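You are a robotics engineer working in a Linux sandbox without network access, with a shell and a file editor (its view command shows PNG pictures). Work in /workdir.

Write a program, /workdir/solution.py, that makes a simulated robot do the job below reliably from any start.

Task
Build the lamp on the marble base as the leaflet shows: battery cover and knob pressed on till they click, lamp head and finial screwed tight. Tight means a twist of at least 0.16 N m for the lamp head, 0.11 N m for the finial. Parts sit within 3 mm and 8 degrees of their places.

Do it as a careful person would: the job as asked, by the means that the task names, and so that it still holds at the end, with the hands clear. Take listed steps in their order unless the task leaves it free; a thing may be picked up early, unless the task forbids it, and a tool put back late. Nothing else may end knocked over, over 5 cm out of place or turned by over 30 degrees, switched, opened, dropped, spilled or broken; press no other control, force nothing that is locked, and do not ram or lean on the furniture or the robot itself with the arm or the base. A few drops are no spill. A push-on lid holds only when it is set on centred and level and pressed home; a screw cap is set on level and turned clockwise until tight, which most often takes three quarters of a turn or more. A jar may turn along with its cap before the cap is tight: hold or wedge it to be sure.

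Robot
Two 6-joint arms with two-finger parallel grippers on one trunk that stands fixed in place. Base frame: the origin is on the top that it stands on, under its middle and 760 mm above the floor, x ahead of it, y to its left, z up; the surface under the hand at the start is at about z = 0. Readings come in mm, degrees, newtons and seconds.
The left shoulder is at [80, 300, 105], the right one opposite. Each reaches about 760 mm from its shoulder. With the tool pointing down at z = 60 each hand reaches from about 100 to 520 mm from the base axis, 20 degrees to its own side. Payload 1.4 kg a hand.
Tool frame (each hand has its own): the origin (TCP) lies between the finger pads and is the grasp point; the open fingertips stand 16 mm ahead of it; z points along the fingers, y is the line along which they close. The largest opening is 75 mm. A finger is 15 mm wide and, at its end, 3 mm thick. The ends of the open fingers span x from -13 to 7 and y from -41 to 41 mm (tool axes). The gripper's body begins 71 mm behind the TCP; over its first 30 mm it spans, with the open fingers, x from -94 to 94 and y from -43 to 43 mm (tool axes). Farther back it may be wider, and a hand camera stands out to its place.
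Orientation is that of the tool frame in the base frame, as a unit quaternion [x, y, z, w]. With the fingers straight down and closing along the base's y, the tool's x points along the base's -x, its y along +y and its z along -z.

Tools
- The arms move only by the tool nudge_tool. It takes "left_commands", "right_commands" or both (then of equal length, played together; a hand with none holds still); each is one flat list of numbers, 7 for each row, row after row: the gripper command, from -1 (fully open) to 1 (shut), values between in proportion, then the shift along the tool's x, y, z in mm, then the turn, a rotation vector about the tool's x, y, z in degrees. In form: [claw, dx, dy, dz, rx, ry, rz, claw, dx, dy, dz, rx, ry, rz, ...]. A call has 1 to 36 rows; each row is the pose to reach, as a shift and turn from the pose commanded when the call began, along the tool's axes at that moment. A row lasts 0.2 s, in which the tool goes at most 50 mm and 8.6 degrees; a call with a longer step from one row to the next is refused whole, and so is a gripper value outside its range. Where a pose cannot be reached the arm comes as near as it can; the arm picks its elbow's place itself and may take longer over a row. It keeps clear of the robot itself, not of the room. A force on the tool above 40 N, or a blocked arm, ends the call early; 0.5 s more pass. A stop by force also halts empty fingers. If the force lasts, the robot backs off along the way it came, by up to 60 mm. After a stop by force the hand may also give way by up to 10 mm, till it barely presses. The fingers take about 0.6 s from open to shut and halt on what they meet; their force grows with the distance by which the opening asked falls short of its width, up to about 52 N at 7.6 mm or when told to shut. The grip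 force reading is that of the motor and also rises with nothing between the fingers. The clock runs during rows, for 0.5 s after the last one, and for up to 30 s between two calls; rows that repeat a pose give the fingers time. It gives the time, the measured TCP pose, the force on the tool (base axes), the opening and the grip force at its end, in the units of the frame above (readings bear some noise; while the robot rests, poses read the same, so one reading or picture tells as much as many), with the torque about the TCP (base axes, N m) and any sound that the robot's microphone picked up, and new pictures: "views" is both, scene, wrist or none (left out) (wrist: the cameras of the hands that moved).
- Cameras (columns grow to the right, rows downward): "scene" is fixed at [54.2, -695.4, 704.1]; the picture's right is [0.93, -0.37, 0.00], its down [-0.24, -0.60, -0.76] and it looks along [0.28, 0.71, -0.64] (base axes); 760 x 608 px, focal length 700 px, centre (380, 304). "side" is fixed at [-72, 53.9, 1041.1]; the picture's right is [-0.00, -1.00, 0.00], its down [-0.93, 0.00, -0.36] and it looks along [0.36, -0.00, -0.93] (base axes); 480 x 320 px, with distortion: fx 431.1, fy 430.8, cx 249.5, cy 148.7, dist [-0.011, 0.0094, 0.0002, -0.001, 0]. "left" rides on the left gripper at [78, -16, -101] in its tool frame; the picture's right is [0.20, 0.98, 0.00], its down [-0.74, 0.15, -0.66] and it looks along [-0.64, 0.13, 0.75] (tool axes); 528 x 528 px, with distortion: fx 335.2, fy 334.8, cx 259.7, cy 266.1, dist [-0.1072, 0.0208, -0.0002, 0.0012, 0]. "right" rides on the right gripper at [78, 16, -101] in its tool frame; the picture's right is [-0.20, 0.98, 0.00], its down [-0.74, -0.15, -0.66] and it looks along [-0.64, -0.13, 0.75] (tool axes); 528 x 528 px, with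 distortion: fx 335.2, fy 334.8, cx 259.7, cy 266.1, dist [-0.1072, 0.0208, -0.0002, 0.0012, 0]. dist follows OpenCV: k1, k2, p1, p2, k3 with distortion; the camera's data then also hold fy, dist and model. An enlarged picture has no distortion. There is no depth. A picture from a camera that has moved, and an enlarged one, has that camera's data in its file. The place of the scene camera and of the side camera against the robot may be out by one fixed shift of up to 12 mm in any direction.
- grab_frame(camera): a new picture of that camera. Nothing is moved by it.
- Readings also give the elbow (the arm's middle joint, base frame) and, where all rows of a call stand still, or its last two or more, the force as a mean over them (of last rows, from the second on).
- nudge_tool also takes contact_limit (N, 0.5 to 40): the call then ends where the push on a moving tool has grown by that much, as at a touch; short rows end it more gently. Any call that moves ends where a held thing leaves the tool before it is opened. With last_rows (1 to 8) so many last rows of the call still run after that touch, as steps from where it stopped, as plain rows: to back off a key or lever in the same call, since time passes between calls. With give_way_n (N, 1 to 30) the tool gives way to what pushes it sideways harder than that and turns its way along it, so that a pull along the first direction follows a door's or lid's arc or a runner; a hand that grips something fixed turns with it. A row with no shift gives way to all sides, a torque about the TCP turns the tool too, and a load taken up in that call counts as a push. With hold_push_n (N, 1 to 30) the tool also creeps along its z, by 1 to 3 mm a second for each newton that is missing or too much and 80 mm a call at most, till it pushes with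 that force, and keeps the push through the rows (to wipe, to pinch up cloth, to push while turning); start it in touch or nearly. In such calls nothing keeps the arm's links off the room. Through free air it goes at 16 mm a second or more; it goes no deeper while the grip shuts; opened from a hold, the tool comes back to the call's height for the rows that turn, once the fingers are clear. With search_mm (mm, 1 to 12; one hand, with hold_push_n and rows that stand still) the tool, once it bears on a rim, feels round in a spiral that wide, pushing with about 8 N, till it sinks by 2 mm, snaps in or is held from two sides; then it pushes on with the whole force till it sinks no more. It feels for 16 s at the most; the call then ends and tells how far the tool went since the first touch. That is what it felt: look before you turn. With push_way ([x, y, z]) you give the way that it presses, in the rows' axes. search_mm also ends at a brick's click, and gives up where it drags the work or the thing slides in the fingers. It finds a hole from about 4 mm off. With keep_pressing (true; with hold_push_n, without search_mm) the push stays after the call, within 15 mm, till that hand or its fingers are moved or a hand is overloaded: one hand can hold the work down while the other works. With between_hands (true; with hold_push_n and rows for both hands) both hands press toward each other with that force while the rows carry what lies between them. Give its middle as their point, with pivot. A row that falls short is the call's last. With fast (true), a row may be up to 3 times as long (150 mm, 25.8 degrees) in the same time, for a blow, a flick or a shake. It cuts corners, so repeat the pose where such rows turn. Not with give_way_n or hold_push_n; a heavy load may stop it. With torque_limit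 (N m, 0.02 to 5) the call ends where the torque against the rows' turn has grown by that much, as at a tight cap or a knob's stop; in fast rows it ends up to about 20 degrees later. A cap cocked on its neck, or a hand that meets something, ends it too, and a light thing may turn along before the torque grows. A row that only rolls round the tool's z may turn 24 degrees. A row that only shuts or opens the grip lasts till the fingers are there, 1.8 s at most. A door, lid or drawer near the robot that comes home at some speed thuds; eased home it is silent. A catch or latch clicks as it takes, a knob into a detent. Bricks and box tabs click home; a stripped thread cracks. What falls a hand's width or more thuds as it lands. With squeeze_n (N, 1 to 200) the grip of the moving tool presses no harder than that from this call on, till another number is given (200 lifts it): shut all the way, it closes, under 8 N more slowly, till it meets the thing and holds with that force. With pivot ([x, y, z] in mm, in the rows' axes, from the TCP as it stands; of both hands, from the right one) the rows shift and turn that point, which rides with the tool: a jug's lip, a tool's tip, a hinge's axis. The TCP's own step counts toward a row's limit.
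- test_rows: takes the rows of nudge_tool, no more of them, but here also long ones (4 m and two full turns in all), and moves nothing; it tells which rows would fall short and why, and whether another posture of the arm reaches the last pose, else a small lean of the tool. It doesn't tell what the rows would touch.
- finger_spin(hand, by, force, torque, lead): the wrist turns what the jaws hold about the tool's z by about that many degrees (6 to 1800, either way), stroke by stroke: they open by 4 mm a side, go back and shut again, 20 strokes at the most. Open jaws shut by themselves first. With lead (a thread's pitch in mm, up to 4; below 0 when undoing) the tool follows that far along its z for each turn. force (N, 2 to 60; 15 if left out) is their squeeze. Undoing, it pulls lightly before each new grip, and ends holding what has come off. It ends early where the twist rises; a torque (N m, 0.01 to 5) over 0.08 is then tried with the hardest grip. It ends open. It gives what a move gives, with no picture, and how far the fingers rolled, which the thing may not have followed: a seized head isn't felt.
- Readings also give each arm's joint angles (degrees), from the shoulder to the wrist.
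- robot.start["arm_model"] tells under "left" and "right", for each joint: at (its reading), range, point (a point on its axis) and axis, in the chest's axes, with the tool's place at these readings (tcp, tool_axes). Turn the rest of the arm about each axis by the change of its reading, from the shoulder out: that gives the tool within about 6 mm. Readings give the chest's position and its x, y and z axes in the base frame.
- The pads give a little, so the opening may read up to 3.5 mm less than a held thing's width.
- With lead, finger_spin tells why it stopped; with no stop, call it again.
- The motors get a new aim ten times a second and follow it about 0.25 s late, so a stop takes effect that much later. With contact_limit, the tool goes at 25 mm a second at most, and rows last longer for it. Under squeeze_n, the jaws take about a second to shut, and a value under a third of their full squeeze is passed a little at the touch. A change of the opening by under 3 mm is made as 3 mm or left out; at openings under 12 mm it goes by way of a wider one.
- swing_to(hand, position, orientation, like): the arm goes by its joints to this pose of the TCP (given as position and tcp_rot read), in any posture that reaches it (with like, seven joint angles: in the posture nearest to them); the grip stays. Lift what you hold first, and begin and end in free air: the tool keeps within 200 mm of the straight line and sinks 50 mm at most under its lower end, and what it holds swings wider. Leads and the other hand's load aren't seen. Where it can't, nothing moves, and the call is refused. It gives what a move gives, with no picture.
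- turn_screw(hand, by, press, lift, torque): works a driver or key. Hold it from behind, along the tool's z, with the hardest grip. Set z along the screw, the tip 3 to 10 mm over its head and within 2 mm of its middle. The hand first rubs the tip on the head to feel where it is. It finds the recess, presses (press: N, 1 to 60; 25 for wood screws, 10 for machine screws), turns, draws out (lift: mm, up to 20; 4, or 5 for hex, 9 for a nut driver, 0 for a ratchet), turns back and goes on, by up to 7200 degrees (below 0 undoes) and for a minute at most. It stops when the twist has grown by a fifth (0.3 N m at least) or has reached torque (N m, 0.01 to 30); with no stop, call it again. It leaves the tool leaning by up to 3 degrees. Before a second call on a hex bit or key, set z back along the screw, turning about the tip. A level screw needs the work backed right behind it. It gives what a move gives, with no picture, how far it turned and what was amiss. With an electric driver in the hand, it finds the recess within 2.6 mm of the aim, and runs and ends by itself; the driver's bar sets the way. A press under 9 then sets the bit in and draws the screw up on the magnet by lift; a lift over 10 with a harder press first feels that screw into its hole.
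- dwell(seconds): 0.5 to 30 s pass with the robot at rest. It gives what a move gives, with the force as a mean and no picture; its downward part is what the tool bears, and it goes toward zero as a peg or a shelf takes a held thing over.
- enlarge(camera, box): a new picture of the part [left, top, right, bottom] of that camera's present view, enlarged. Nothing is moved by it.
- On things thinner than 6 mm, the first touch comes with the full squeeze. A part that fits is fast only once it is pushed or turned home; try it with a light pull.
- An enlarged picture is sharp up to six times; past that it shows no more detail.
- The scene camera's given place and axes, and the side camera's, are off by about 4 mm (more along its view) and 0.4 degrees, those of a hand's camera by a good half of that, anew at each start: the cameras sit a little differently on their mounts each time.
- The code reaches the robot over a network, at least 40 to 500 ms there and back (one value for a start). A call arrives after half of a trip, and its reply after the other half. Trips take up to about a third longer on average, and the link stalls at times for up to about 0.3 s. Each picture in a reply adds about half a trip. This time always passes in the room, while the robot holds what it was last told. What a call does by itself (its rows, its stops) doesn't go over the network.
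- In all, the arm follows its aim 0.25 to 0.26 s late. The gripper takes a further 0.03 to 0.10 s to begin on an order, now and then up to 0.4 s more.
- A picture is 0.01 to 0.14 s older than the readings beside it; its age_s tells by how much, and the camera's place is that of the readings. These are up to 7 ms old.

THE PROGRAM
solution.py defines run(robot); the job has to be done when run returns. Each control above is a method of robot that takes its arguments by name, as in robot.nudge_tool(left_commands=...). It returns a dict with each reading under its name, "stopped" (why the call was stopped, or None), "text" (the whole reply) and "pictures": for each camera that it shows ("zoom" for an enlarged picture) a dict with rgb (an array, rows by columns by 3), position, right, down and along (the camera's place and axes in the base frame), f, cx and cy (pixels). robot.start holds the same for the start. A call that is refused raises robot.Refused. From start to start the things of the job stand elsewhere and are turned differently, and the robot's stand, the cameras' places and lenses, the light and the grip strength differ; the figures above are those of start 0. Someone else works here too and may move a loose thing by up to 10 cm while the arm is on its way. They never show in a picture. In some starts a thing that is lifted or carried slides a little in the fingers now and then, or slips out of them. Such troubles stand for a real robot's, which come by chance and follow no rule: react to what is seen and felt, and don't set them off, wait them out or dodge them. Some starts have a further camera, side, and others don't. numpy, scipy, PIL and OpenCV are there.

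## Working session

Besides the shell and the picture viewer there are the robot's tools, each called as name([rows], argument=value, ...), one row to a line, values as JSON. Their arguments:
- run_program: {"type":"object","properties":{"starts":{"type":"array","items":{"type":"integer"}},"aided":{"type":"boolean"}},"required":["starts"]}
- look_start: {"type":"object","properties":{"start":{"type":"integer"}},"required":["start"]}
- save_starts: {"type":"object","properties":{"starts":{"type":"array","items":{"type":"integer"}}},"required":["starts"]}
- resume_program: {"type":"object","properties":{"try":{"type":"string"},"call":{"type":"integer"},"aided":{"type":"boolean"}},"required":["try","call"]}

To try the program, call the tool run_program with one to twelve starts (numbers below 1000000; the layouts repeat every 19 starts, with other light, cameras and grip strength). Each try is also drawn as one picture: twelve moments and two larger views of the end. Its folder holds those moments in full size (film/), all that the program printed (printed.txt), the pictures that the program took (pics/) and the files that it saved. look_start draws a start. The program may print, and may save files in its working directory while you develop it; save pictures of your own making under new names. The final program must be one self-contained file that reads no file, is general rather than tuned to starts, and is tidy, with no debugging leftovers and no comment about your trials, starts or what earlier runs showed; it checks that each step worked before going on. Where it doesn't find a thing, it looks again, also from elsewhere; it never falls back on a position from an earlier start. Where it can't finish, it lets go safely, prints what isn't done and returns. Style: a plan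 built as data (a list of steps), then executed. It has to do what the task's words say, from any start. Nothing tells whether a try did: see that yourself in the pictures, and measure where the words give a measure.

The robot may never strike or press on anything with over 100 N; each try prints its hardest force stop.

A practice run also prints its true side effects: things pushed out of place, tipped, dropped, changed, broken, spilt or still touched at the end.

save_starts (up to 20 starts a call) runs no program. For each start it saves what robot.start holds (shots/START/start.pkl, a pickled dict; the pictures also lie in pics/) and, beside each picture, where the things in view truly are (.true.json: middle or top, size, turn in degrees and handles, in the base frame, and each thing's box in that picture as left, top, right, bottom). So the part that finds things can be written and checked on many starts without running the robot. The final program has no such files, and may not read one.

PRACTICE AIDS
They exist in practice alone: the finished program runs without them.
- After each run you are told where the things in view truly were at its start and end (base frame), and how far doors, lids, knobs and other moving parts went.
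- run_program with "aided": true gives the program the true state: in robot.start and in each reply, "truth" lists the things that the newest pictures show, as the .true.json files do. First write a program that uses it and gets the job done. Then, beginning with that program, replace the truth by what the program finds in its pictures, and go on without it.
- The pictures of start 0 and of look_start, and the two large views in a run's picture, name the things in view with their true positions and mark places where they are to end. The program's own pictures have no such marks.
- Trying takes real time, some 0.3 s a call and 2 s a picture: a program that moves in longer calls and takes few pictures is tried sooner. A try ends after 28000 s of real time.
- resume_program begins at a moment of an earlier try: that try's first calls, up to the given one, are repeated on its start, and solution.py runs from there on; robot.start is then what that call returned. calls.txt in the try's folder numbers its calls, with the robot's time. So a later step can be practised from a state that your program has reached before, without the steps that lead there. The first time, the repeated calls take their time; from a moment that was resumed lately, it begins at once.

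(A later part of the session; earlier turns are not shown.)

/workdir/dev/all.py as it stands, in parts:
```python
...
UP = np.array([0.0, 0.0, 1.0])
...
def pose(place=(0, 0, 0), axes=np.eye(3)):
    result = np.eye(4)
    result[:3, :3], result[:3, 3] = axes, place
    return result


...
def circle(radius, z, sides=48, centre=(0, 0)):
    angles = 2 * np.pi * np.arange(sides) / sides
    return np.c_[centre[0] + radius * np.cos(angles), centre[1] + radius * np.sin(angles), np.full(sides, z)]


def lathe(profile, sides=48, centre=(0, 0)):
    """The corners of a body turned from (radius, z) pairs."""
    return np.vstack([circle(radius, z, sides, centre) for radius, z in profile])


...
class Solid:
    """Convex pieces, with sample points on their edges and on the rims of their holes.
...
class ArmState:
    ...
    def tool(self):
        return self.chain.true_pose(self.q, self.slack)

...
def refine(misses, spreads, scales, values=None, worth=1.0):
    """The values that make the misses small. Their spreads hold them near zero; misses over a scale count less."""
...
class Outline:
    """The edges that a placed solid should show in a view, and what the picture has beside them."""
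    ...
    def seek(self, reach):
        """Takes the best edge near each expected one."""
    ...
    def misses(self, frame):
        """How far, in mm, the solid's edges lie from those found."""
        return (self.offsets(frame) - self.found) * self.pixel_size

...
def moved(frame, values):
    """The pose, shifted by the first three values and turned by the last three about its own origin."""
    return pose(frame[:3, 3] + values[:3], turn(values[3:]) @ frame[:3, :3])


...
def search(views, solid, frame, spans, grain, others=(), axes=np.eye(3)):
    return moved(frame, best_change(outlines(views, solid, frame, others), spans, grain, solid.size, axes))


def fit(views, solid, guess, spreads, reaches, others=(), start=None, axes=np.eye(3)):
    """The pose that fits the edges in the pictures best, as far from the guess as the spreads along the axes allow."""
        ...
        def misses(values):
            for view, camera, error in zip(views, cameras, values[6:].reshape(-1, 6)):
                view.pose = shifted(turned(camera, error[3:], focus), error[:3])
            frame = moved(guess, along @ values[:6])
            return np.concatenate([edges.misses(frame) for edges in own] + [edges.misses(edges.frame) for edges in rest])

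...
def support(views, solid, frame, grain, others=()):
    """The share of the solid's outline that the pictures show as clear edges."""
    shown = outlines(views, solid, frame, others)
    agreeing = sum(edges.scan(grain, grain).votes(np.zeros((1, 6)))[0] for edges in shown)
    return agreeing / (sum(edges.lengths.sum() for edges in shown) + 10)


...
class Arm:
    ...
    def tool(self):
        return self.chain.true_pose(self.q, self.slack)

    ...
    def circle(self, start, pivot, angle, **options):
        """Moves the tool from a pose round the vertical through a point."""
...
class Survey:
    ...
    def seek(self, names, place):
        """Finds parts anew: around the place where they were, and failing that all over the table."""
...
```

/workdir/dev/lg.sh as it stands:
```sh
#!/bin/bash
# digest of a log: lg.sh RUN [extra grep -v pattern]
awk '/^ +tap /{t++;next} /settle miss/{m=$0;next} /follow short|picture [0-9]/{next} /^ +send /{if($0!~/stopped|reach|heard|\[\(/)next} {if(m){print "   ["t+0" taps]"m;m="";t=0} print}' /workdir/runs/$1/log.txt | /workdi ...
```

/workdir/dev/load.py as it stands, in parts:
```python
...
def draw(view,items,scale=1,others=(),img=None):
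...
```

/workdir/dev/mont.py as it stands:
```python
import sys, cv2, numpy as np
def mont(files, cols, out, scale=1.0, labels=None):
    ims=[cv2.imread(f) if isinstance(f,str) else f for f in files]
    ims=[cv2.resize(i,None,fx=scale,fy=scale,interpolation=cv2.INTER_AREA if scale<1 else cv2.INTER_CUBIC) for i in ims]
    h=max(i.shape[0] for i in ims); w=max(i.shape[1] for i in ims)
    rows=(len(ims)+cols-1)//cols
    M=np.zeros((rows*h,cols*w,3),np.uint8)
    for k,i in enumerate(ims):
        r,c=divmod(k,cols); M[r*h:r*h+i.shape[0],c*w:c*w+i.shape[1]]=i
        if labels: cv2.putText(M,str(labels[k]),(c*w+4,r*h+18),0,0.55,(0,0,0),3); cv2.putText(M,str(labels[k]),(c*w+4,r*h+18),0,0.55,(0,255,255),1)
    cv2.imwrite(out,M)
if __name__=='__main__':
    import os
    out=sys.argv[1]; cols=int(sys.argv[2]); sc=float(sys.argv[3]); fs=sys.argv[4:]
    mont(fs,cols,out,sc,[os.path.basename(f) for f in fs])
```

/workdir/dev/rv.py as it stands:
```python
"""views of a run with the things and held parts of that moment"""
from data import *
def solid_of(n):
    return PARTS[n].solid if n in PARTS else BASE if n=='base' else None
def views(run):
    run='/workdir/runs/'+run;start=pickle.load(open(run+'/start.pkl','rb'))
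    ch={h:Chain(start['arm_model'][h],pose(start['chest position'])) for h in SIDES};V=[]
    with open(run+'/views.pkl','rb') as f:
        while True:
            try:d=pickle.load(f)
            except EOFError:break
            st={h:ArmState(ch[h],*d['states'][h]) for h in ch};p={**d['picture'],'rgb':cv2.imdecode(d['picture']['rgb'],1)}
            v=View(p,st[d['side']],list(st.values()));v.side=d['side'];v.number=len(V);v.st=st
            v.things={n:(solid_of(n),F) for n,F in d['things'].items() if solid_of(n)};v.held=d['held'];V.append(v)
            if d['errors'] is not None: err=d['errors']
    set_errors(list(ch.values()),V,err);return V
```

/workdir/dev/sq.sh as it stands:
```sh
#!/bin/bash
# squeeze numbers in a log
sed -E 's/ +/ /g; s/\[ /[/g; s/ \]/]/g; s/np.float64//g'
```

run_program(starts=[2,3,4,9,11,14,15])

```text
start 2: the program ran to its end; ended at 78 s after 23 calls; force stops 0; side effects: none; picture: runs/017_start2/film.png
truly, at the start (base frame, mm): column foot middle [233.0, -160.0, 11.0], turned -169.0 degrees; clear block middle [316.0, -256.0, 18.0], turned -35.0 degrees; spacer ring middle [497.0, -228.0, 10.0], turned 134.0 degrees; amber block middle [464.0, -100.0, 17.0], turned -89.0 degrees; spacer ring middle [385.0, -308.0, 5.0], turned -91.0 degrees; green block middle [239.0, -227.0, 15.0], turned 174.0 degrees; spacer ring middle [216.0, -311.0, 5.0], turned 58.0 degrees; red bead middle [293.0, -105.0, 14.0], turned -119.0 degrees; battery pack middle [159.0, 442.0, 10.0], turned 117.0 degrees; diffuser tube middle [229.0, 225.0, 26.0], turned -86.0 degrees; lampshade middle [419.0, 309.0, 49.0], turned -86.0 degrees; battery cover middle [296.0, 248.0, 13.0], turned 2.0 degrees; dimmer knob middle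 [229.0, 279.0, 14.0], turned -170.0 degrees; lamp head middle [443.0, -181.0, 19.0], turned 8.0 degrees; finial middle [246.0, 331.0, 17.0], turned 112.0 degrees; lamp parts tray middle [344.0, 303.0, 6.0], turned -86.0 degrees
truly, at the end (base frame, mm): column foot middle [233.0, -160.0, 11.0], turned -169.0 degrees; clear block middle [316.0, -256.0, 18.0], turned -35.0 degrees; spacer ring middle [497.0, -228.0, 10.0], turned 134.0 degrees; amber block middle [464.0, -100.0, 17.0], turned -89.0 degrees; spacer ring middle [385.0, -308.0, 5.0], turned -91.0 degrees; green block middle [239.0, -227.0, 15.0], turned 174.0 degrees; spacer ring middle [216.0, -311.0, 5.0], turned 58.0 degrees; red bead middle [293.0, -105.0, 14.0], turned -119.0 degrees; battery pack middle [175.0, 492.0, 10.0], turned 106.0 degrees; diffuser tube middle [229.0, 225.0, 26.0], turned -86.0 degrees; lampshade middle [419.0, 309.0, 49.0], turned -86.0 degrees; battery cover middle [296.0, 248.0, 13.0], turned 2.0 degrees; dimmer knob middle [229.0, 279.0, 14.0], turned -170.0 degrees; lamp head middle [443.0, -181.0, 19.0], turned 8.0 degrees; finial middle [246.0, 331.0, 17.0], turned 112.0 degrees; lamp parts tray middle [344.0, 303.0, 6.0], turned -86.0 degrees
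battery pack: the battery pack is not where it was
battery pack: no grip takes the battery pack to its seat
battery pack: no grip takes the battery pack to its seat

                               ~~~~^^^^^^^^^
  File "solution.py", line 1910, in do
    raise Trouble(f"the {step.name} could not be fitted")
<run_path>.Trouble: the battery pack could not be fitted

start 3: the program ran to its end; ended at 906 s after 399 calls; force stops 0; side effects: none; picture: runs/017_start3/film.png
truly, at the start (base frame, mm): column foot middle [212.0, -191.0, 11.0], turned -95.0 degrees; clear block middle [304.0, -139.0, 18.0], turned -42.0 degrees; spacer ring middle [302.0, -218.0, 10.0], turned 145.0 degrees; amber block middle [447.0, -140.0, 17.0], turned -50.0 degrees; spacer ring middle [453.0, -372.0, 5.0], turned 120.0 degrees; green block middle [233.0, -351.0, 10.0], turned 84.0 degrees; spacer ring middle [372.0, -131.0, 10.0], turned 28.0 degrees; red bead middle [177.0, -274.0, 14.0], turned -118.0 degrees; battery pack middle [254.0, 422.0, 11.0], turned 74.0 degrees; diffuser tube middle [270.0, 257.0, 26.0], turned 60.0 degrees; lampshade middle [457.0, 207.0, 49.0], turned -97.0 degrees; battery cover middle [326.0, 208.0, 13.0], turned -9.0 degrees; dimmer knob middle [247.0, 333.0, 14.0], turned -46.0 degrees; lamp head middle [369.0, -245.0, 19.0], turned -35.0 degrees; finial middle [336.0, 411.0, 12.0], turned -148.0 degrees; lamp parts tray middle [384.0, 253.0, 6.0], turned -97.0 degrees
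truly, at the end (base frame, mm): column foot middle [212.0, -191.0, 11.0], turned -95.0 degrees; clear block middle [304.0, -139.0, 18.0], turned -42.0 degrees; spacer ring middle [302.0, -218.0, 10.0], turned 145.0 degrees; amber block middle [447.0, -140.0, 17.0], turned -50.0 degrees; spacer ring middle [453.0, -372.0, 5.0], turned 120.0 degrees; green block middle [233.0, -351.0, 10.0], turned 84.0 degrees; spacer ring middle [372.0, -131.0, 10.0], turned 28.0 degrees; red bead middle [177.0, -274.0, 14.0], turned -118.0 degrees; battery pack middle [380.0, -35.0, 31.0], turned -96.0 degrees; diffuser tube middle [386.0, 16.0, 199.0], turned 69.0 degrees; lampshade middle [387.0, 15.0, 194.0], turned -116.0 degrees; battery cover middle [326.0, 208.0, 13.0], turned -9.0 degrees; dimmer knob middle [247.0, 333.0, 14.0], turned -46.0 degrees; lamp head middle [386.0, 16.0, 203.0], turned -127.0 degrees; finial middle [336.0, 411.0, 12.0], turned -148.0 degrees; marble lamp base middle [386.0, 16.0, 85.0], turned -97.0 degrees
lampshade: the lampshade does not go on
lampshade: the lampshade is 4.6 mm off its seat
lampshade: the lampshade is 4.6 mm off its seat
 1)
                               ~~~~^^^^^^^^^
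  File "solution.py", line 1910, in do
    raise Trouble(f"the {step.name} could not be fitted")
<run_path>.Trouble: the lampshade could not be fitted

start 4: the program ran to its end; ended at 451 s after 169 calls; force stops 0; side effects: none; picture: runs/017_start4/film.png
truly, at the start (base frame, mm): column foot middle [297.0, -290.0, 11.0], turned -7.0 degrees; clear block middle [325.0, -376.0, 18.0], turned 107.0 degrees; spacer ring middle [246.0, -238.0, 10.0], turned -20.0 degrees; amber block middle [441.0, -216.0, 17.0], turned -102.0 degrees; spacer ring middle [371.0, -446.0, 5.0], turned 153.0 degrees; green block middle [308.0, -227.0, 15.0], turned 49.0 degrees; spacer ring middle [191.0, -437.0, 5.0], turned 29.0 degrees; red bead middle [454.0, -445.0, 9.0], turned 103.0 degrees; battery pack middle [275.0, 215.0, 16.0], turned 6.0 degrees; diffuser tube middle [194.0, 129.0, 26.0], turned 176.0 degrees; lampshade middle [404.0, 166.0, 49.0], turned -87.0 degrees; battery cover middle [284.0, 125.0, 13.0], turned -43.0 degrees; dimmer knob middle [224.0, 327.0, 9.0], turned 139.0 degrees; lamp head middle [415.0, -290.0, 19.0], turned 159.0 degrees; finial middle [207.0, 178.0, 17.0], turned -10.0 degrees; lamp parts tray middle [360.0, -293.0, 6.0], turned -90.0 degrees
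truly, at the end (base frame, mm): column foot middle [297.0, -290.0, 11.0], turned -7.0 degrees; clear block middle [325.0, -376.0, 18.0], turned 107.0 degrees; spacer ring middle [246.0, -238.0, 10.0], turned -20.0 degrees; amber block middle [441.0, -216.0, 17.0], turned -102.0 degrees; spacer ring middle [371.0, -446.0, 5.0], turned 153.0 degrees; green block middle [308.0, -227.0, 15.0], turned 49.0 degrees; spacer ring middle [191.0, -437.0, 5.0], turned 29.0 degrees; red bead middle [454.0, -445.0, 9.0], turned 103.0 degrees; battery pack middle [275.0, 215.0, 16.0], turned 6.0 degrees; diffuser tube middle [194.0, 129.0, 26.0], turned 176.0 degrees; lampshade middle [404.0, 166.0, 49.0], turned -87.0 degrees; battery cover middle [284.0, 125.0, 13.0], turned -43.0 degrees; dimmer knob middle [224.0, 327.0, 9.0], turned 139.0 degrees; lamp head middle [391.0, -58.0, 203.0], turned -101.0 degrees; finial middle [207.0, 178.0, 17.0], turned -10.0 degrees; lamp parts tray middle [329.0, 162.0, 6.0], turned -87.0 degrees
truly, parts that move: kettle lid turns from 0 (shut) to 82 (open) degrees: -0 at the start, -0 to -0 on the way, -0 at the end
finial: a thing is not in the picture
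finial: the right arm finds no free way
 line 1903, in do
    self.recover(step)
    ~~~~~~~~~~~~^^^^^^
  File "solution.py", line 1895, in recover
    frame = self.things[step.name][1]
            ~~~~~~~~~~~^^^^^^^^^^^
KeyError: 'finial'

start 9: the program ran to its end; ended at 68 s after 36 calls; force stops 0; side effects: none; picture: runs/017_start9/film.png
truly, at the start (base frame, mm): column foot middle [252.0, -282.0, 6.0], turned 85.0 degrees; clear block middle [419.0, -190.0, 18.0], turned -103.0 degrees; spacer ring middle [337.0, -38.0, 10.0], turned 6.0 degrees; amber block middle [362.0, -108.0, 17.0], turned -162.0 degrees; spacer ring middle [228.0, -46.0, 10.0], turned -44.0 degrees; green block middle [298.0, -134.0, 15.0], turned 159.0 degrees; spacer ring middle [431.0, -45.0, 10.0], turned 85.0 degrees; red bead middle [529.0, -193.0, 14.0], turned -2.0 degrees; battery pack middle [202.0, 489.0, 11.0], turned 151.0 degrees; diffuser tube middle [255.0, 369.0, 26.0], turned -117.0 degrees; lampshade middle [396.0, 360.0, 49.0], turned -83.0 degrees; battery cover middle [226.0, 253.0, 13.0], turned 116.0 degrees; dimmer knob middle [194.0, 411.0, 14.0], turned -83.0 degrees; lamp head middle [444.0, -96.0, 19.0], turned 125.0 degrees; finial middle [150.0, 480.0, 12.0], turned 89.0 degrees; lamp parts tray middle [322.0, 351.0, 6.0], turned -83.0 degrees
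truly, at the end (base frame, mm): column foot middle [252.0, -282.0, 6.0], turned 85.0 degrees; clear block middle [419.0, -190.0, 18.0], turned -103.0 degrees; spacer ring middle [337.0, -38.0, 10.0], turned 6.0 degrees; amber block middle [362.0, -108.0, 17.0], turned -162.0 degrees; spacer ring middle [228.0, -46.0, 10.0], turned -44.0 degrees; green block middle [298.0, -134.0, 15.0], turned 159.0 degrees; spacer ring middle [431.0, -45.0, 10.0], turned 85.0 degrees; red bead middle [380.0, 122.0, 41.0], turned 20.0 degrees; battery pack middle [202.0, 489.0, 11.0], turned 151.0 degrees; diffuser tube middle [255.0, 369.0, 26.0], turned -117.0 degrees; lampshade middle [396.0, 360.0, 49.0], turned -83.0 degrees; battery cover middle [226.0, 253.0, 13.0], turned 116.0 degrees; dimmer knob middle [194.0, 411.0, 14.0], turned -83.0 degrees; lamp head middle [445.0, -95.0, 19.0], turned 93.0 degrees; finial middle [150.0, 480.0, 12.0], turned 89.0 degrees; marble lamp base middle [380.0, 122.0, 85.0], turned -83.0 degrees

start 11: the program ran to its end; ended at 105 s after 50 calls; force stops 0; side effects: none; picture: runs/017_start11/film.png
truly, at the start (base frame, mm): column foot middle [399.0, -139.0, 11.0], turned 178.0 degrees; clear block middle [303.0, -365.0, 13.0], turned 150.0 degrees; spacer ring middle [504.0, -132.0, 10.0], turned -87.0 degrees; amber block middle [485.0, -352.0, 12.0], turned -104.0 degrees; spacer ring middle [501.0, -217.0, 10.0], turned 5.0 degrees; green block middle [442.0, -223.0, 15.0], turned -89.0 degrees; spacer ring middle [241.0, -256.0, 10.0], turned -27.0 degrees; red bead middle [327.0, -153.0, 14.0], turned -9.0 degrees; battery pack middle [301.0, 296.0, 16.0], turned 9.0 degrees; diffuser tube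 middle [246.0, 165.0, 26.0], turned -84.0 degrees; lampshade middle [433.0, 255.0, 49.0], turned -84.0 degrees; battery cover middle [316.0, 233.0, 13.0], turned 102.0 degrees; dimmer knob middle [198.0, 385.0, 9.0], turned 6.0 degrees; lamp head middle [347.0, -254.0, 19.0], turned 28.0 degrees; finial middle [255.0, 282.0, 17.0], turned 45.0 degrees; lamp parts tray middle [358.0, 247.0, 6.0], turned -84.0 degrees
truly, at the end (base frame, mm): column foot middle [399.0, -139.0, 11.0], turned 178.0 degrees; clear block middle [303.0, -365.0, 13.0], turned 150.0 degrees; spacer ring middle [504.0, -132.0, 10.0], turned -87.0 degrees; amber block middle [485.0, -352.0, 12.0], turned -104.0 degrees; spacer ring middle [501.0, -217.0, 10.0], turned 5.0 degrees; green block middle [442.0, -223.0, 15.0], turned -89.0 degrees; spacer ring middle [418.0, 27.0, 37.0], turned 43.0 degrees; red bead middle [327.0, -153.0, 14.0], turned -9.0 degrees; battery pack middle [301.0, 296.0, 16.0], turned 9.0 degrees; lampshade middle [433.0, 255.0, 49.0], turned -84.0 degrees; battery cover middle [316.0, 233.0, 13.0], turned 102.0 degrees; dimmer knob middle [198.0, 385.0, 9.0], turned 6.0 degrees; lamp head middle [347.0, -254.0, 19.0], turned 28.0 degrees; finial middle [255.0, 282.0, 17.0], turned 45.0 degrees; marble lamp base middle [418.0, 27.0, 85.0], turned -85.0 degrees; lamp parts tray middle [384.0, -198.0, 6.0], turned -87.0 degrees

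start 14: the program ran to its end; ended at 714 s after 233 calls; force stops 0; side effects: none; picture: runs/017_start14/film.png
truly, at the start (base frame, mm): column foot middle [305.0, -286.0, 11.0], turned -84.0 degrees; clear block middle [385.0, -281.0, 18.0], turned -60.0 degrees; spacer ring middle [294.0, -236.0, 10.0], turned -9.0 degrees; amber block middle [494.0, -201.0, 17.0], turned 73.0 degrees; spacer ring middle [423.0, -424.0, 5.0], turned -100.0 degrees; green block middle [360.0, -214.0, 15.0], turned 8.0 degrees; spacer ring middle [283.0, -437.0, 5.0], turned -115.0 degrees; red bead middle [562.0, -407.0, 9.0], turned 167.0 degrees; battery pack middle [279.0, 253.0, 16.0], turned -18.0 degrees; diffuser tube middle [239.0, 95.0, 26.0], turned -71.0 degrees; lampshade middle [432.0, 227.0, 49.0], turned 2.0 degrees; battery cover middle [291.0, 156.0, 13.0], turned -5.0 degrees; dimmer knob middle [226.0, 279.0, 14.0], turned -149.0 degrees; lamp head middle [518.0, -286.0, 19.0], turned 153.0 degrees; finial middle [216.0, 217.0, 17.0], turned -29.0 degrees; lamp parts tray middle [414.0, -274.0, 6.0], turned -84.0 degrees
truly, at the end (base frame, mm): column foot middle [305.0, -286.0, 11.0], turned -84.0 degrees; clear block middle [385.0, -281.0, 18.0], turned -60.0 degrees; spacer ring middle [294.0, -236.0, 10.0], turned -9.0 degrees; amber block middle [494.0, -201.0, 17.0], turned 73.0 degrees; spacer ring middle [423.0, -424.0, 5.0], turned -100.0 degrees; green block middle [360.0, -214.0, 15.0], turned 8.0 degrees; spacer ring middle [283.0, -437.0, 5.0], turned -115.0 degrees; red bead middle [562.0, -407.0, 9.0], turned 167.0 degrees; battery pack middle [279.0, 253.0, 16.0], turned -18.0 degrees; lampshade middle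 [432.0, 227.0, 49.0], turned 2.0 degrees; dimmer knob middle [226.0, 279.0, 14.0], turned -149.0 degrees; lamp head middle [399.0, -40.0, 203.0], turned -164.0 degrees; finial middle [216.0, 217.0, 17.0], turned -29.0 degrees; marble lamp base middle [399.0, -40.0, 85.0], turned -116.0 degrees; lamp parts tray middle [363.0, 193.0, 6.0], turned -84.0 degrees; leaflet middle [654.0, -2.0, 133.0], turned -84.0 degrees
truly, parts that move: kettle lid turns from 0 (shut) to 82 (open) degrees: -0 at the start, -0 to -0 on the way, -0 at the end
lamp head: the fingers missed the lamp head
lamp head: no grip takes the lamp head to its seat
lamp head: no grip takes the lamp head to its seat
 1)
                               ~~~~^^^^^^^^^
  File "solution.py", line 1910, in do
    raise Trouble(f"the {step.name} could not be fitted")
<run_path>.Trouble: the lamp head could not be fitted

start 15: the program ran to its end; ended at 591 s after 224 calls; force stops 0; side effects: none; picture: runs/017_start15/film.png
truly, at the start (base frame, mm): column foot middle [254.0, -397.0, 6.0], turned -170.0 degrees; clear block middle [243.0, -164.0, 18.0], turned -57.0 degrees; spacer ring middle [257.0, -267.0, 10.0], turned -37.0 degrees; amber block middle [490.0, -389.0, 12.0], turned 59.0 degrees; spacer ring middle [392.0, -389.0, 5.0], turned 73.0 degrees; green block middle [326.0, -185.0, 15.0], turned 168.0 degrees; spacer ring middle [469.0, -152.0, 10.0], turned 114.0 degrees; red bead middle [370.0, -251.0, 14.0], turned 147.0 degrees; battery pack middle [291.0, 248.0, 16.0], turned 8.0 degrees; diffuser tube middle [246.0, 141.0, 26.0], turned -44.0 degrees; lampshade middle [429.0, 232.0, 49.0], turned -88.0 degrees; battery cover middle [304.0, 175.0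, 13.0], turned 0.0 degrees; dimmer knob middle [299.0, 378.0, 9.0], turned 36.0 degrees; lamp head middle [445.0, -246.0, 19.0], turned -11.0 degrees; finial middle [213.0, 236.0, 17.0], turned -123.0 degrees; lamp parts tray middle [373.0, -241.0, 6.0], turned -88.0 degrees
truly, at the end (base frame, mm): column foot middle [254.0, -397.0, 6.0], turned -170.0 degrees; clear block middle [243.0, -164.0, 18.0], turned -57.0 degrees; spacer ring middle [257.0, -267.0, 10.0], turned -37.0 degrees; amber block middle [490.0, -389.0, 12.0], turned 59.0 degrees; spacer ring middle [392.0, -389.0, 5.0], turned 73.0 degrees; green block middle [326.0, -185.0, 15.0], turned 168.0 degrees; spacer ring middle [469.0, -152.0, 10.0], turned 114.0 degrees; red bead middle [370.0, -251.0, 14.0], turned 147.0 degrees; battery pack middle [291.0, 248.0, 16.0], turned 8.0 degrees; diffuser tube middle [394.0, -5.0, 199.0], turned -25.0 degrees; lampshade middle [394.0, -6.0, 194.0], turned -117.0 degrees; battery cover middle [304.0, 175.0, 13.0], turned 0.0 degrees; dimmer knob middle [299.0, 378.0, 9.0], turned 36.0 degrees; lamp head middle [393.0, -5.0, 203.0], turned -132.0 degrees; finial middle [213.0, 236.0, 17.0], turned -123.0 degrees; marble lamp base middle [393.0, -5.0, 85.0], turned -88.0 degrees
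lampshade: the lampshade is 4.7 mm off its seat
lampshade: the lampshade is 5.8 mm off its seat
lampshade: the lampshade is 5.9 mm off its seat
 1)
                               ~~~~^^^^^^^^^
  File "solution.py", line 1910, in do
    raise Trouble(f"the {step.name} could not be fitted")
<run_path>.Trouble: the lampshade could not be fitted
```

```bash
cd /workdir/dev; for k in 14 3 4 15; do echo "== $k"; grep "STROKE\|BEHIND" ../runs/017_start$k/log.txt | ./sq.sh | sed 's/turned //; s/drift//' | cut -c1-170 | awk '/True/{n++} n||NR==2'; done; grep -h swing ../runs/017_start14/log.txt | ./sq.sh | sed -n 3,6p
```

```text
== 14
 STROKE 1 (9, 0.2) False [-0.08 0.06 -119.89]  [1.47 -0.3 -1.5] T [-0.02, 0.06, 0.07] F [-1.1, -3.8, -0.3] 8.1 39.4 
 STROKE 13 (9, 0.2) True [0.01 -0.85 -44.63]  [2.23 -0.93 -1.86] T [0.08, 0.05, 0.02] F [1.1, 0.2, -0.1] 10.2 39.7 
BEHIND time_s: 413.0
 STROKE 14 (9, 0.2) True [-0.3 -0.78 -46.08]  [1.9 -1.99 -2.06] T [0.02, 0.04, 0.04] F [0.0, 0.5, 0.5] 10.2 39.8 
 STROKE 15 (9, 0.3) False [-0.49 0.61 -119.73]  [0.71 2.22 -1.45] T [0.08, 0.0, 0.11] F [-1.3, -2.8, 1.4] 9.6 39.7 
BEHIND time_s: 443.2
 STROKE 16 (14, 0.2) True [0.21 -1.23 -19.08]  [2.02 -0.72 -0.67] T [0.07, 0.2, 0.0] F [0.9, 1.0, 0.3] 15.5 39.4 
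 STROKE 17 (14, 0.3) False [-0.79 0.58 -118.54]  [-1.37 2.42 -1.52] T [-0.03, 0.02, 0.25] F [-2.4, -3.0, -1.1] 14.8 39.7 
 STROKE 18 (14, 0.45) False [-0.96 0.36 -119.02]  [-0.86 0.6 -1.54] T [-0.02, 0.06, 0.2] F [-2.3, -3.6, -0.5] 14.1 39.7 
 STROKE 19 (20, 0.45) False [-0.89 -0.92 -119.55]  [3.06 -3.94 -1.14] T [0.02, 0.03, 0.2] F [-1.1, -5.0, 0.0] 19.7 39.5 
 STROKE 20 (20, 0.7) False [-1.21 -1.19 -119.51]  [1.63 -5.51 -0.72] T [-0.01, 0.05, 0.29] F [-2.1, -4.2, 0.0] 21.0 39.5 
 STROKE 21 (30, 0.7) False [-3. -1.06 -118.89]  [-4.13 -7.72 -2.21] T [0.1, 0.04, 0.37] F [-2.9, -5.8, -0.2] 28.0 39.0 
 STROKE 22 (30, 1) True [1.17 -3.6 -98.91]  [15.41 -12.29 7.38] T [0.1, -0.03, 0.02] F [0.1, 0.4, 0.4] 29.6 16.0 
 STROKE 23 (45, 1.5) True [-2.24 -5.13 -121.11]  [3.6 -22.93 5.03] T [0.18, -0.08, 0.05] F [-0.2, 0.1, 1.0] 43.4 15.5 
== 3
 STROKE 1 (14, 0.2) False [-0.02 0.12 -119.69]  [0.11 -2. -0.72] T [0.02, 0.14, 0.04] F [-3.7, 1.1, 1.0] 15.8 39.1 
 STROKE 12 (14, 0.2) True [-0.29 -0.65 -47.91]  [2.78 -2.86 -1.56] T [0.04, -0.01, -0.05] F [0.0, -0.1, 0.6] 14.8 39.3 
BEHIND time_s: 411.9
 STROKE 13 (14, 0.2) True [-0.33 -0.4 -1.51]  [0.41 0.12 0.28] T [0.14, 0.04, 0.02] F [1.1, -1.9, -0.4] 11.1 39.3 
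== 4
 STROKE 1 (14, 0.2) False [-0.09 -0.26 -119.36]  [1.4 0.05 -0.79] T [-0.13, 0.13, 0.1] F [-0.6, -3.3, -0.3] 16.0 39.6 
 STROKE 12 (14, 0.2) True [-0.21 -1.02 -27.69]  [1.72 -2.01 -1.29] T [0.04, 0.11, -0.02] F [0.9, 0.9, 0.2] 8.5 39.4 
BEHIND time_s: 424.6
 STROKE 13 (14, 0.2) True [-0.12 -0.56 -5.39]  [1.7 -1.72 -0.39] T [0.03, 0.23, -0.08] F [0.0, -0.1, 0.4] 13.7 39.2 
== 15
 STROKE 1 (14, 0.2) False [-0.18 -0.22 -119.85]  [0.68 -2.34 -0.86] T [0.01, 0.16, 0.06] F [-3.6, 0.4, 0.2] 15.0 39.4 
 STROKE 12 (14, 0.2) True [-0.49 -0.42 -54.96]  [0.11 -2.47 -0.39] T [0.04, 0.02, -0.07] F [0.1, -0.4, -0.7] 15.1 39.7 
BEHIND time_s: 334.1
 STROKE 13 (14, 0.2) True [-1.15 -0.67 -31.19]  [0.5 -1.93 -0.75] T [0.13, -0.05, 0.0] F [1.3, -2.0, 0.2] 9.8 39.4 
 swing 400.2 [0.1 -0.02 0.01 0.02 -0.1 -0.5]
 swing 413.8 [0.04 -0.01 0.01 0.01 -0.28 -0.71]
 swing 444.0 [0.04 0.01 -0.09 0.11 0.09 -0.1]
 swing 555.9 [-0.09 -0.02 -0.01 0. -0. -0.]
```

```bash
cd /workdir/dev && for k in 3 15; do echo == $k; W=170 ./lg.sh 017_start$k "cameras|fingers|settle miss|^ +File|~~|locate" | awk '/STEP lampshade/{n++} n' | head -$((k==3?34:14)); done; echo == 4; W=170 ./lg.sh 017_start4 "cameras|fingers|settle miss|^ +File|~~" | awk '/STEP finial/{n++} n' | head -8
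```

```text
== 3
STEP lampshade
 way -8.965799763617225 ('left', 58, (-4.0)) relay -inf
 inspect lampshade [0. -1.4 -0.74] [0.14 0.77 -0.2] held y -1.1 support 0.57
 watch [70.14 -15.01 77.85 71.25 116.38 -67.66] [-162.02 -209.23 172.23] shows 167.9804822935207
 watch [57.57 -36.17 111.77 45.9 119.3 102.63] [-252.99 -55.08 131.74] shows 160.3406822240928
 sight [2.66 -1.66 1.11] [0.17 -0.15 0.08] support [0.43 0.35 0.57] off [3.04 0.61 182.67] lean 1.0 [47, 48, 49]
 sight [-1.24 -0.42 -0.54] [-0.07 0.05 -0.22] support [0.53 0.39 0.41] off [-0.22 -1.51 173.43] lean 0.7 [50, 51, 52]
 sight [-0.53 0.22 0.37] [0.37 0.14 0.1] support [0.32 0.38 0.6] off [0.86 -0.89 169.7] lean 0.3 [53, 54, 55]
 sight [-0.99 1.63 0.51] [0.75 0.41 -0.] support [0.59 0.39 0.41] off [-0.47 1.77 174.35] lean 1.0 [56, 57, 58]
 sight [-4.88 2.57 3.45] [2.07 3.28 -0.02] support [0.22 0.17 0.28] off [-3.18 0.8 172.15] lean 3.8 [59, 60, 61]
 sight [-5.09 3.23 -2.43] [2.17 3.1 0.05] support [0.67 0.32 0.23] off [-5.51 2.68 170.31] lean 4.1 [62, 63, 64]
 sight [-0.5 0.82 -0.12] [0.7 0.43 0.03] support [0.33 0.39 0.71] off [-4.26 2.81 173.15] lean 4.3 [65, 66, 67]
 sight [1.11 1.35 0.12] [0.71 0.76 0.13] support [0.71 0.51 0.44] off [-0.07 2.22 170.83] lean 2.8 [68, 69, 70]
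TROUBLE the lampshade does not go on [' self.enter(hold, step, yaw)', ' File "solution.py", line 1732, in enter']
 weight lampshade 0.66
cover left [0. 0.99 1.42 2.]
cover right [0.34 1.19 1.67 2.42]
 found lampshade [457.35 217.63 5.45] 0 1 0.65
 way -8.961775581046755 ('left', 58, (-4.0)) relay -inf
 inspect lampshade [-0.6 -2.04 0.08] [0.52 0.32 -0.85] held y -1.03 support 0.55
 watch [68.27 -15.43 76.95 70.67 120.11 -50.9] [-183.74 -224.43 153.49] shows 172.14063213524216
 watch [51.37 -23.38 94.73 61.91 112.17 81.24] [-248.63 -59.93 112.9] shows 143.7341464186366
 sight [-1.17 0.01 1.8] [0.52 0.2 -0.01] support [0.22 0.21 0.58] off [0.2 0.26 185.89] lean 0.9 [80, 81, 82]
 sight [0.62 0.58 -0.07] [1.19 0.78 -0.07] support [0.55 0.3 0.28] off [0.97 0.27 172.54] lean 1.5 [83, 84, 85]
 sight [-0.48 1.06 -0.84] [0.51 0.47 0.06] support [0.37 0.37 0.51] off [-0.71 2. 173.56] lean 2.0 [86, 87, 88]
 sight [-2.43 1.37 0.28] [0.99 1.37 0.07] support [0.54 0.38 0.36] off [-5.43 2.96 160.42] lean 4.1 [89, 90, 91]
 lowered [0.66 -1.03 5.12] wanted [0.96 0.1 0.]
 weight lampshade 0.81
 sight [0.2 -0.57 4.6] [0.06 0.11 -0.] support [0.4 0.44] off [0.26 -0.55 151.6] lean 0.1 [92, 93]
 CHECK lampshade [0.26 -0.55 4.6] 0.1
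TROUBLE the lampshade is 4.6 mm off its seat [' self.check(step)', ' File "solution.py", line 1840, in check']
 sight [-0.34 -0.75 4.81] [0.13 -0.1 -0.] support [0.39 0.42] off [-0.26 -0.78 151.81] lean 0.2 [94, 95]
 watch [11.8 -37.52 133.94 22.83 55.44 62.07] [-222.74 -163.76 54.92] shows 144.04591746729454
 watch [15.49 -24.58 107.9 50.36 46. -107.84] [-18.29 -275.19 84.67] shows 104.7372904560058
== 15
STEP lampshade
 way -9.030116800634747 ('left', 58, (-4.0)) relay -inf
 inspect lampshade [1.1 -2.67 -1.63] [0.38 0.42 -0.51] held y -1.18 support 0.53
 watch [55.75 -30.82 102.53 52.04 105.66 -100.31] [-120.43 -221.06 166.9] shows 153.47916400510377
 watch [68.31 -36.54 107.14 57.63 130.83 108.77] [-289.15 -40.96 142.64] shows 140.50212994790087
 sight [2.03 -1.74 -1.08] [0.16 -0.05 -0.04] support [0.45 0.39 0.59] off [1.13 0.84 181.1] lean 1.2 [33, 34, 35]
 sight [-0.63 -1.34 1.19] [0.09 -0.06 -0.11] support [0.53 0.42 0.39] off [-0.63 -1.19 174.49] lean 0.2 [36, 37, 38]
 sight [0.33 0.52 0.06] [0.06 -0.02 -0.14] support [0.41 0.41 0.54] off [0.18 1.28 172.07] lean 0.8 [39, 40, 41]
 sight [-0.51 -0.18 -0.48] [0.12 0.22 0.24] support [0.45 0.42 0.42] off [-1.38 1.58 163.49] lean 2.0 [42, 43, 44]
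 lowered [1.48 -1.07 5.36] wanted [0.54 -0.09 0.]
 weight lampshade 1.01
 sight [0.97 -0.82 4.54] [-0.25 0.05 -0.] support [0.38 0.54] off [0.9 -0.89 151.54] lean 0.3 [45, 46]
 CHECK lampshade [0.9 -0.89 4.54] 0.3
TROUBLE the lampshade is 4.7 mm off its seat [' self.check(step)', ' File "solution.py", line 1840, in check']
== 4
STEP finial
 way -16.388026241009054 ('right', 44, (-8.7)) relay -inf
TROUBLE a thing is not in the picture [' File "solution.py", line 1481, in locate', ' File "solution.py", line 547, in fit']
TROUBLE the right arm finds no free way [' self.go(arm, arm.rest)', ' File "solution.py", line 1128, in go']
Traceback (most recent call last):
```

```bash
cd /workdir/dev && grep -B1 -A12 BEHIND ../runs/017_start15/log.txt | cut -c1-260 | head -5; grep -n "torque_limit" ../runs/017_start15/calls.txt | tail -3 | cut -c1-100,700-; tail -3 ../runs/017_start15/calls.txt | cut -c1-200; ls ../runs/017_start14/pics | grep scene; python3 - <<'E'
import cv2,glob,numpy as np
F=sorted(glob.glob('/workdir/runs/017_start14/pics/*scene.png'))
I=[cv2.imread(f) for f in F[1:]]
import json
d=json.load(open(F[1].replace('.png','.json')));p=np.array([419,-35,80.])-d['position'];z=p@d['along'];u=int(d['cx']+d['f']*(p@d['right'])/z);v=int(d['cy']+d['f']*(p@d['down'])/z)
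T=[cv2.resize(i[v-90:v+90,u-90:u+90],None,fx=1.7,fy=1.7,interpolation=cv2.INTER_CUBIC) for i in I]
while len(T)%5:T.append(T[0]*0)
cv2.imwrite('/workdir/dev/m.jpg',np.vstack([np.hstack(T[i:i+5]) for i in range(0,len(T),5)]))
E
```

```text
   send left 26 320.7 [392.84   7.26 182.88] lag [-11.64  20.59 -30.47  36.23 -44.48 -69.64] F [-2.5, 1.9, 0.4] 39.7 stopped in row 13 (left hand): the torque grew by the amount asked; the commanded pose is now the measured one 
BEHIND time_s: 320.7
left_position: [390.4, -11.8, 197.1]
left_tcp_rot: [0.3, 0.868, -0.123, 0.376]
left_wrist_force: [-2.5, 1.9, 0.4]
222 591.1 s nudge_tool
223 591.2 s enlarge
224 591.4 s enlarge
000_scene.json
000_scene.png
156_scene.json
156_scene.png
162_scene.json
162_scene.png
169_scene.json
169_scene.png
175_scene.json
175_scene.png
181_scene.json
181_scene.png
187_scene.json
187_scene.png
192_scene.json
192_scene.png
199_scene.json
199_scene.png
208_scene.json
208_scene.png
217_scene.json
217_scene.png
```

View /workdir/dev/m.jpg

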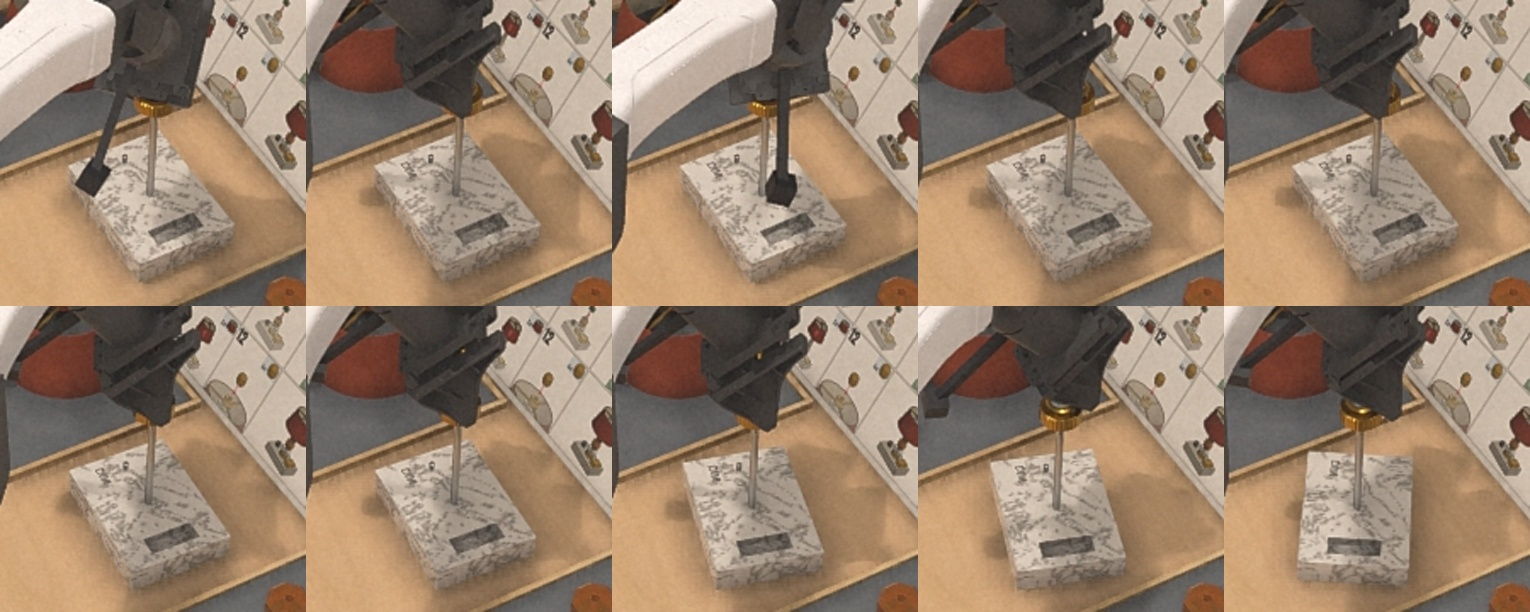

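```bash
cd /workdir/dev && R=../runs/017_start15; python3 mont.py m.jpg 3 1 $R/v03[345].jpg ../runs/017_start3/v08[012].jpg; grep cameras $R/log.txt | tail -14 | head -5 | ./sq.sh
```

```text
 cameras [0.64 -1.76 0.1] [0.39 1.38 -0.16] [(0.53), (0.5)]
 cameras [0.17 1.3 0.11] [1.37 -1.12 0.17] [(0.54), (0.48)]
 cameras [1.03 -1.1 0.11] [0.36 1.28 0.03] [(0.54), (0.5)]
 cameras [0.4 1.56 -0.05] [-0.7 0.02 -0.18] [(0.56), (0.41)]
 cameras [-0.09 0.88 0.38] [0.81 -1.45 -0.12] [(0.58), (0.46)]
```

View /workdir/dev/m.jpg

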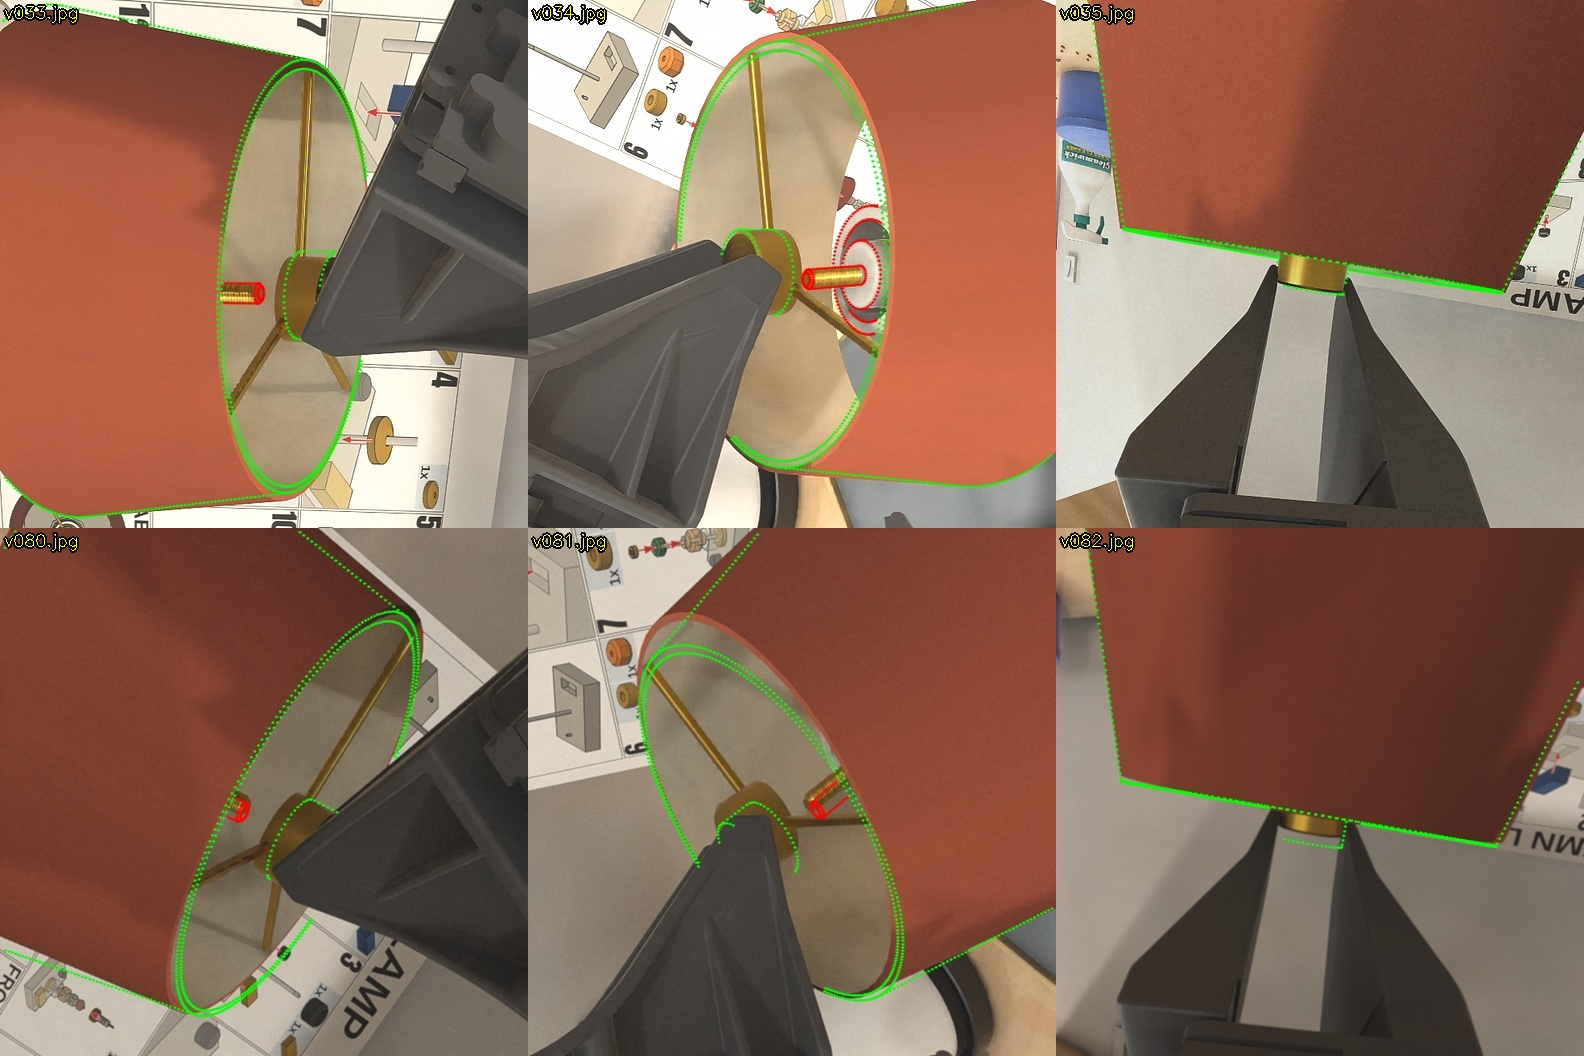

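```bash
cd /workdir/dev && cat > t30.py <<'E'
from rv import *
def mk(p):
    rb,rt,wall,zt,hr,hb,ht=p
    return Solid([lathe([(rb,0),(rt,zt)],64),lathe([(hr,hb),(hr,ht)])],[(circle(3.6,ht),UP),(circle(rt-wall,zt,64),UP)],window=(rt-wall-1,zt))
p=np.array([75,59.3,2,78,12,72.5,86.5]);S=mk(p);items=[]
for run,ns in(('017_start15',[33,34,35,37,38,39,40,45,46,47,48]),('017_start3',[47,48,49,80,81,82,84,85,92,93,94,95])):
    V=views(run)
    for n in ns:
        v=V[n];f=v.things['lampshade'][1] if 'lampshade' in v.things else v.st['left'].tool()@v.held['left']
        f=search([v],S,f,[10,10,0,0,0,0],1,(),v.pose[:3,:3]);f=fit([v],S,f,[4,4,4,2,2,0],[3,2,1.2]);items.append([v,f])
def deform(P,p0,p):
    rb,rt,wall,zt,hr,hb,ht=p0;r=np.hypot(P[:,0],P[:,1]);z=P[:,2];hub=r<20;s=np.where(hub,(z-hb)/(ht-hb),z/zt);inner=~hub&(r<rt-wall/2)
    R=np.where(hub,np.where(r>6,r*p[4]/hr,r),r+(p[0]-rb)*(1-s)+(p[1]-rt)*s-inner*(p[2]-wall));Z=np.where(hub,p[5]+s*(p[6]-p[5]),s*p[3])
    return np.c_[P[:,:2]*(R/r)[:,None],Z]
for reach in(1.2,.9,.7,.5):
    O=[Outline(v,S,f).seek(reach) for v,f in items];P0=[o.points.copy() for o in O]
    def m(x):
        r=[]
        for k,o in enumerate(O):o.points=deform(P0[k],p,p+x[:7]);r.append(o.misses(moved(o.frame,x[7+6*k:13+6*k])))
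        return np.concatenate(r)
    x=refine(m,np.r_[np.full(7,1.),np.tile([3,3,3,2,2,.01],len(O))],[reach,reach/3,reach/4],None,.1*np.concatenate([o.strength for o in O]))
    p=p+x[:7];S=mk(p)
    for k,it in enumerate(items):it[1]=moved(it[1],x[7+6*k:13+6*k])
    print(p,np.round([support([v],S,f,.4) for v,f in items],2))
cv2.imwrite('m.jpg',np.hstack([draw(v,[(S,f,(0,255,0))]) for v,f in [items[i] for i in(1,7,15)]]))
E
OMP_NUM_THREADS=2 python3 t30.py | ./sq.sh
```

```text
[74.71 59.69 1.9 77.64 11.67 72.39 86.18] [0.67 0.58 0.56 0.76 0.66 0.68 0.77 0.71 0.7 0.71 0.67 0.65 0.43 0.74 0.2 0.46 0.47 0.56 0.58 0.66 0.53 0.66 0.56]
[74.69 59.76 1.96 77.65 11.64 72.44 86.18] [0.69 0.57 0.56 0.77 0.68 0.69 0.78 0.71 0.7 0.71 0.7 0.68 0.42 0.74 0.2 0.52 0.46 0.56 0.64 0.66 0.55 0.66 0.57]
[74.7 59.77 1.97 77.67 11.64 72.5 86.2] [0.69 0.57 0.56 0.77 0.68 0.69 0.78 0.71 0.69 0.71 0.69 0.68 0.42 0.74 0.2 0.55 0.45 0.56 0.65 0.66 0.55 0.66 0.56]
[74.71 59.78 1.97 77.68 11.65 72.54 86.21] [0.69 0.56 0.55 0.77 0.68 0.69 0.78 0.71 0.69 0.71 0.69 0.68 0.42 0.74 0.2 0.55 0.45 0.55 0.66 0.66 0.55 0.66 0.56]
```

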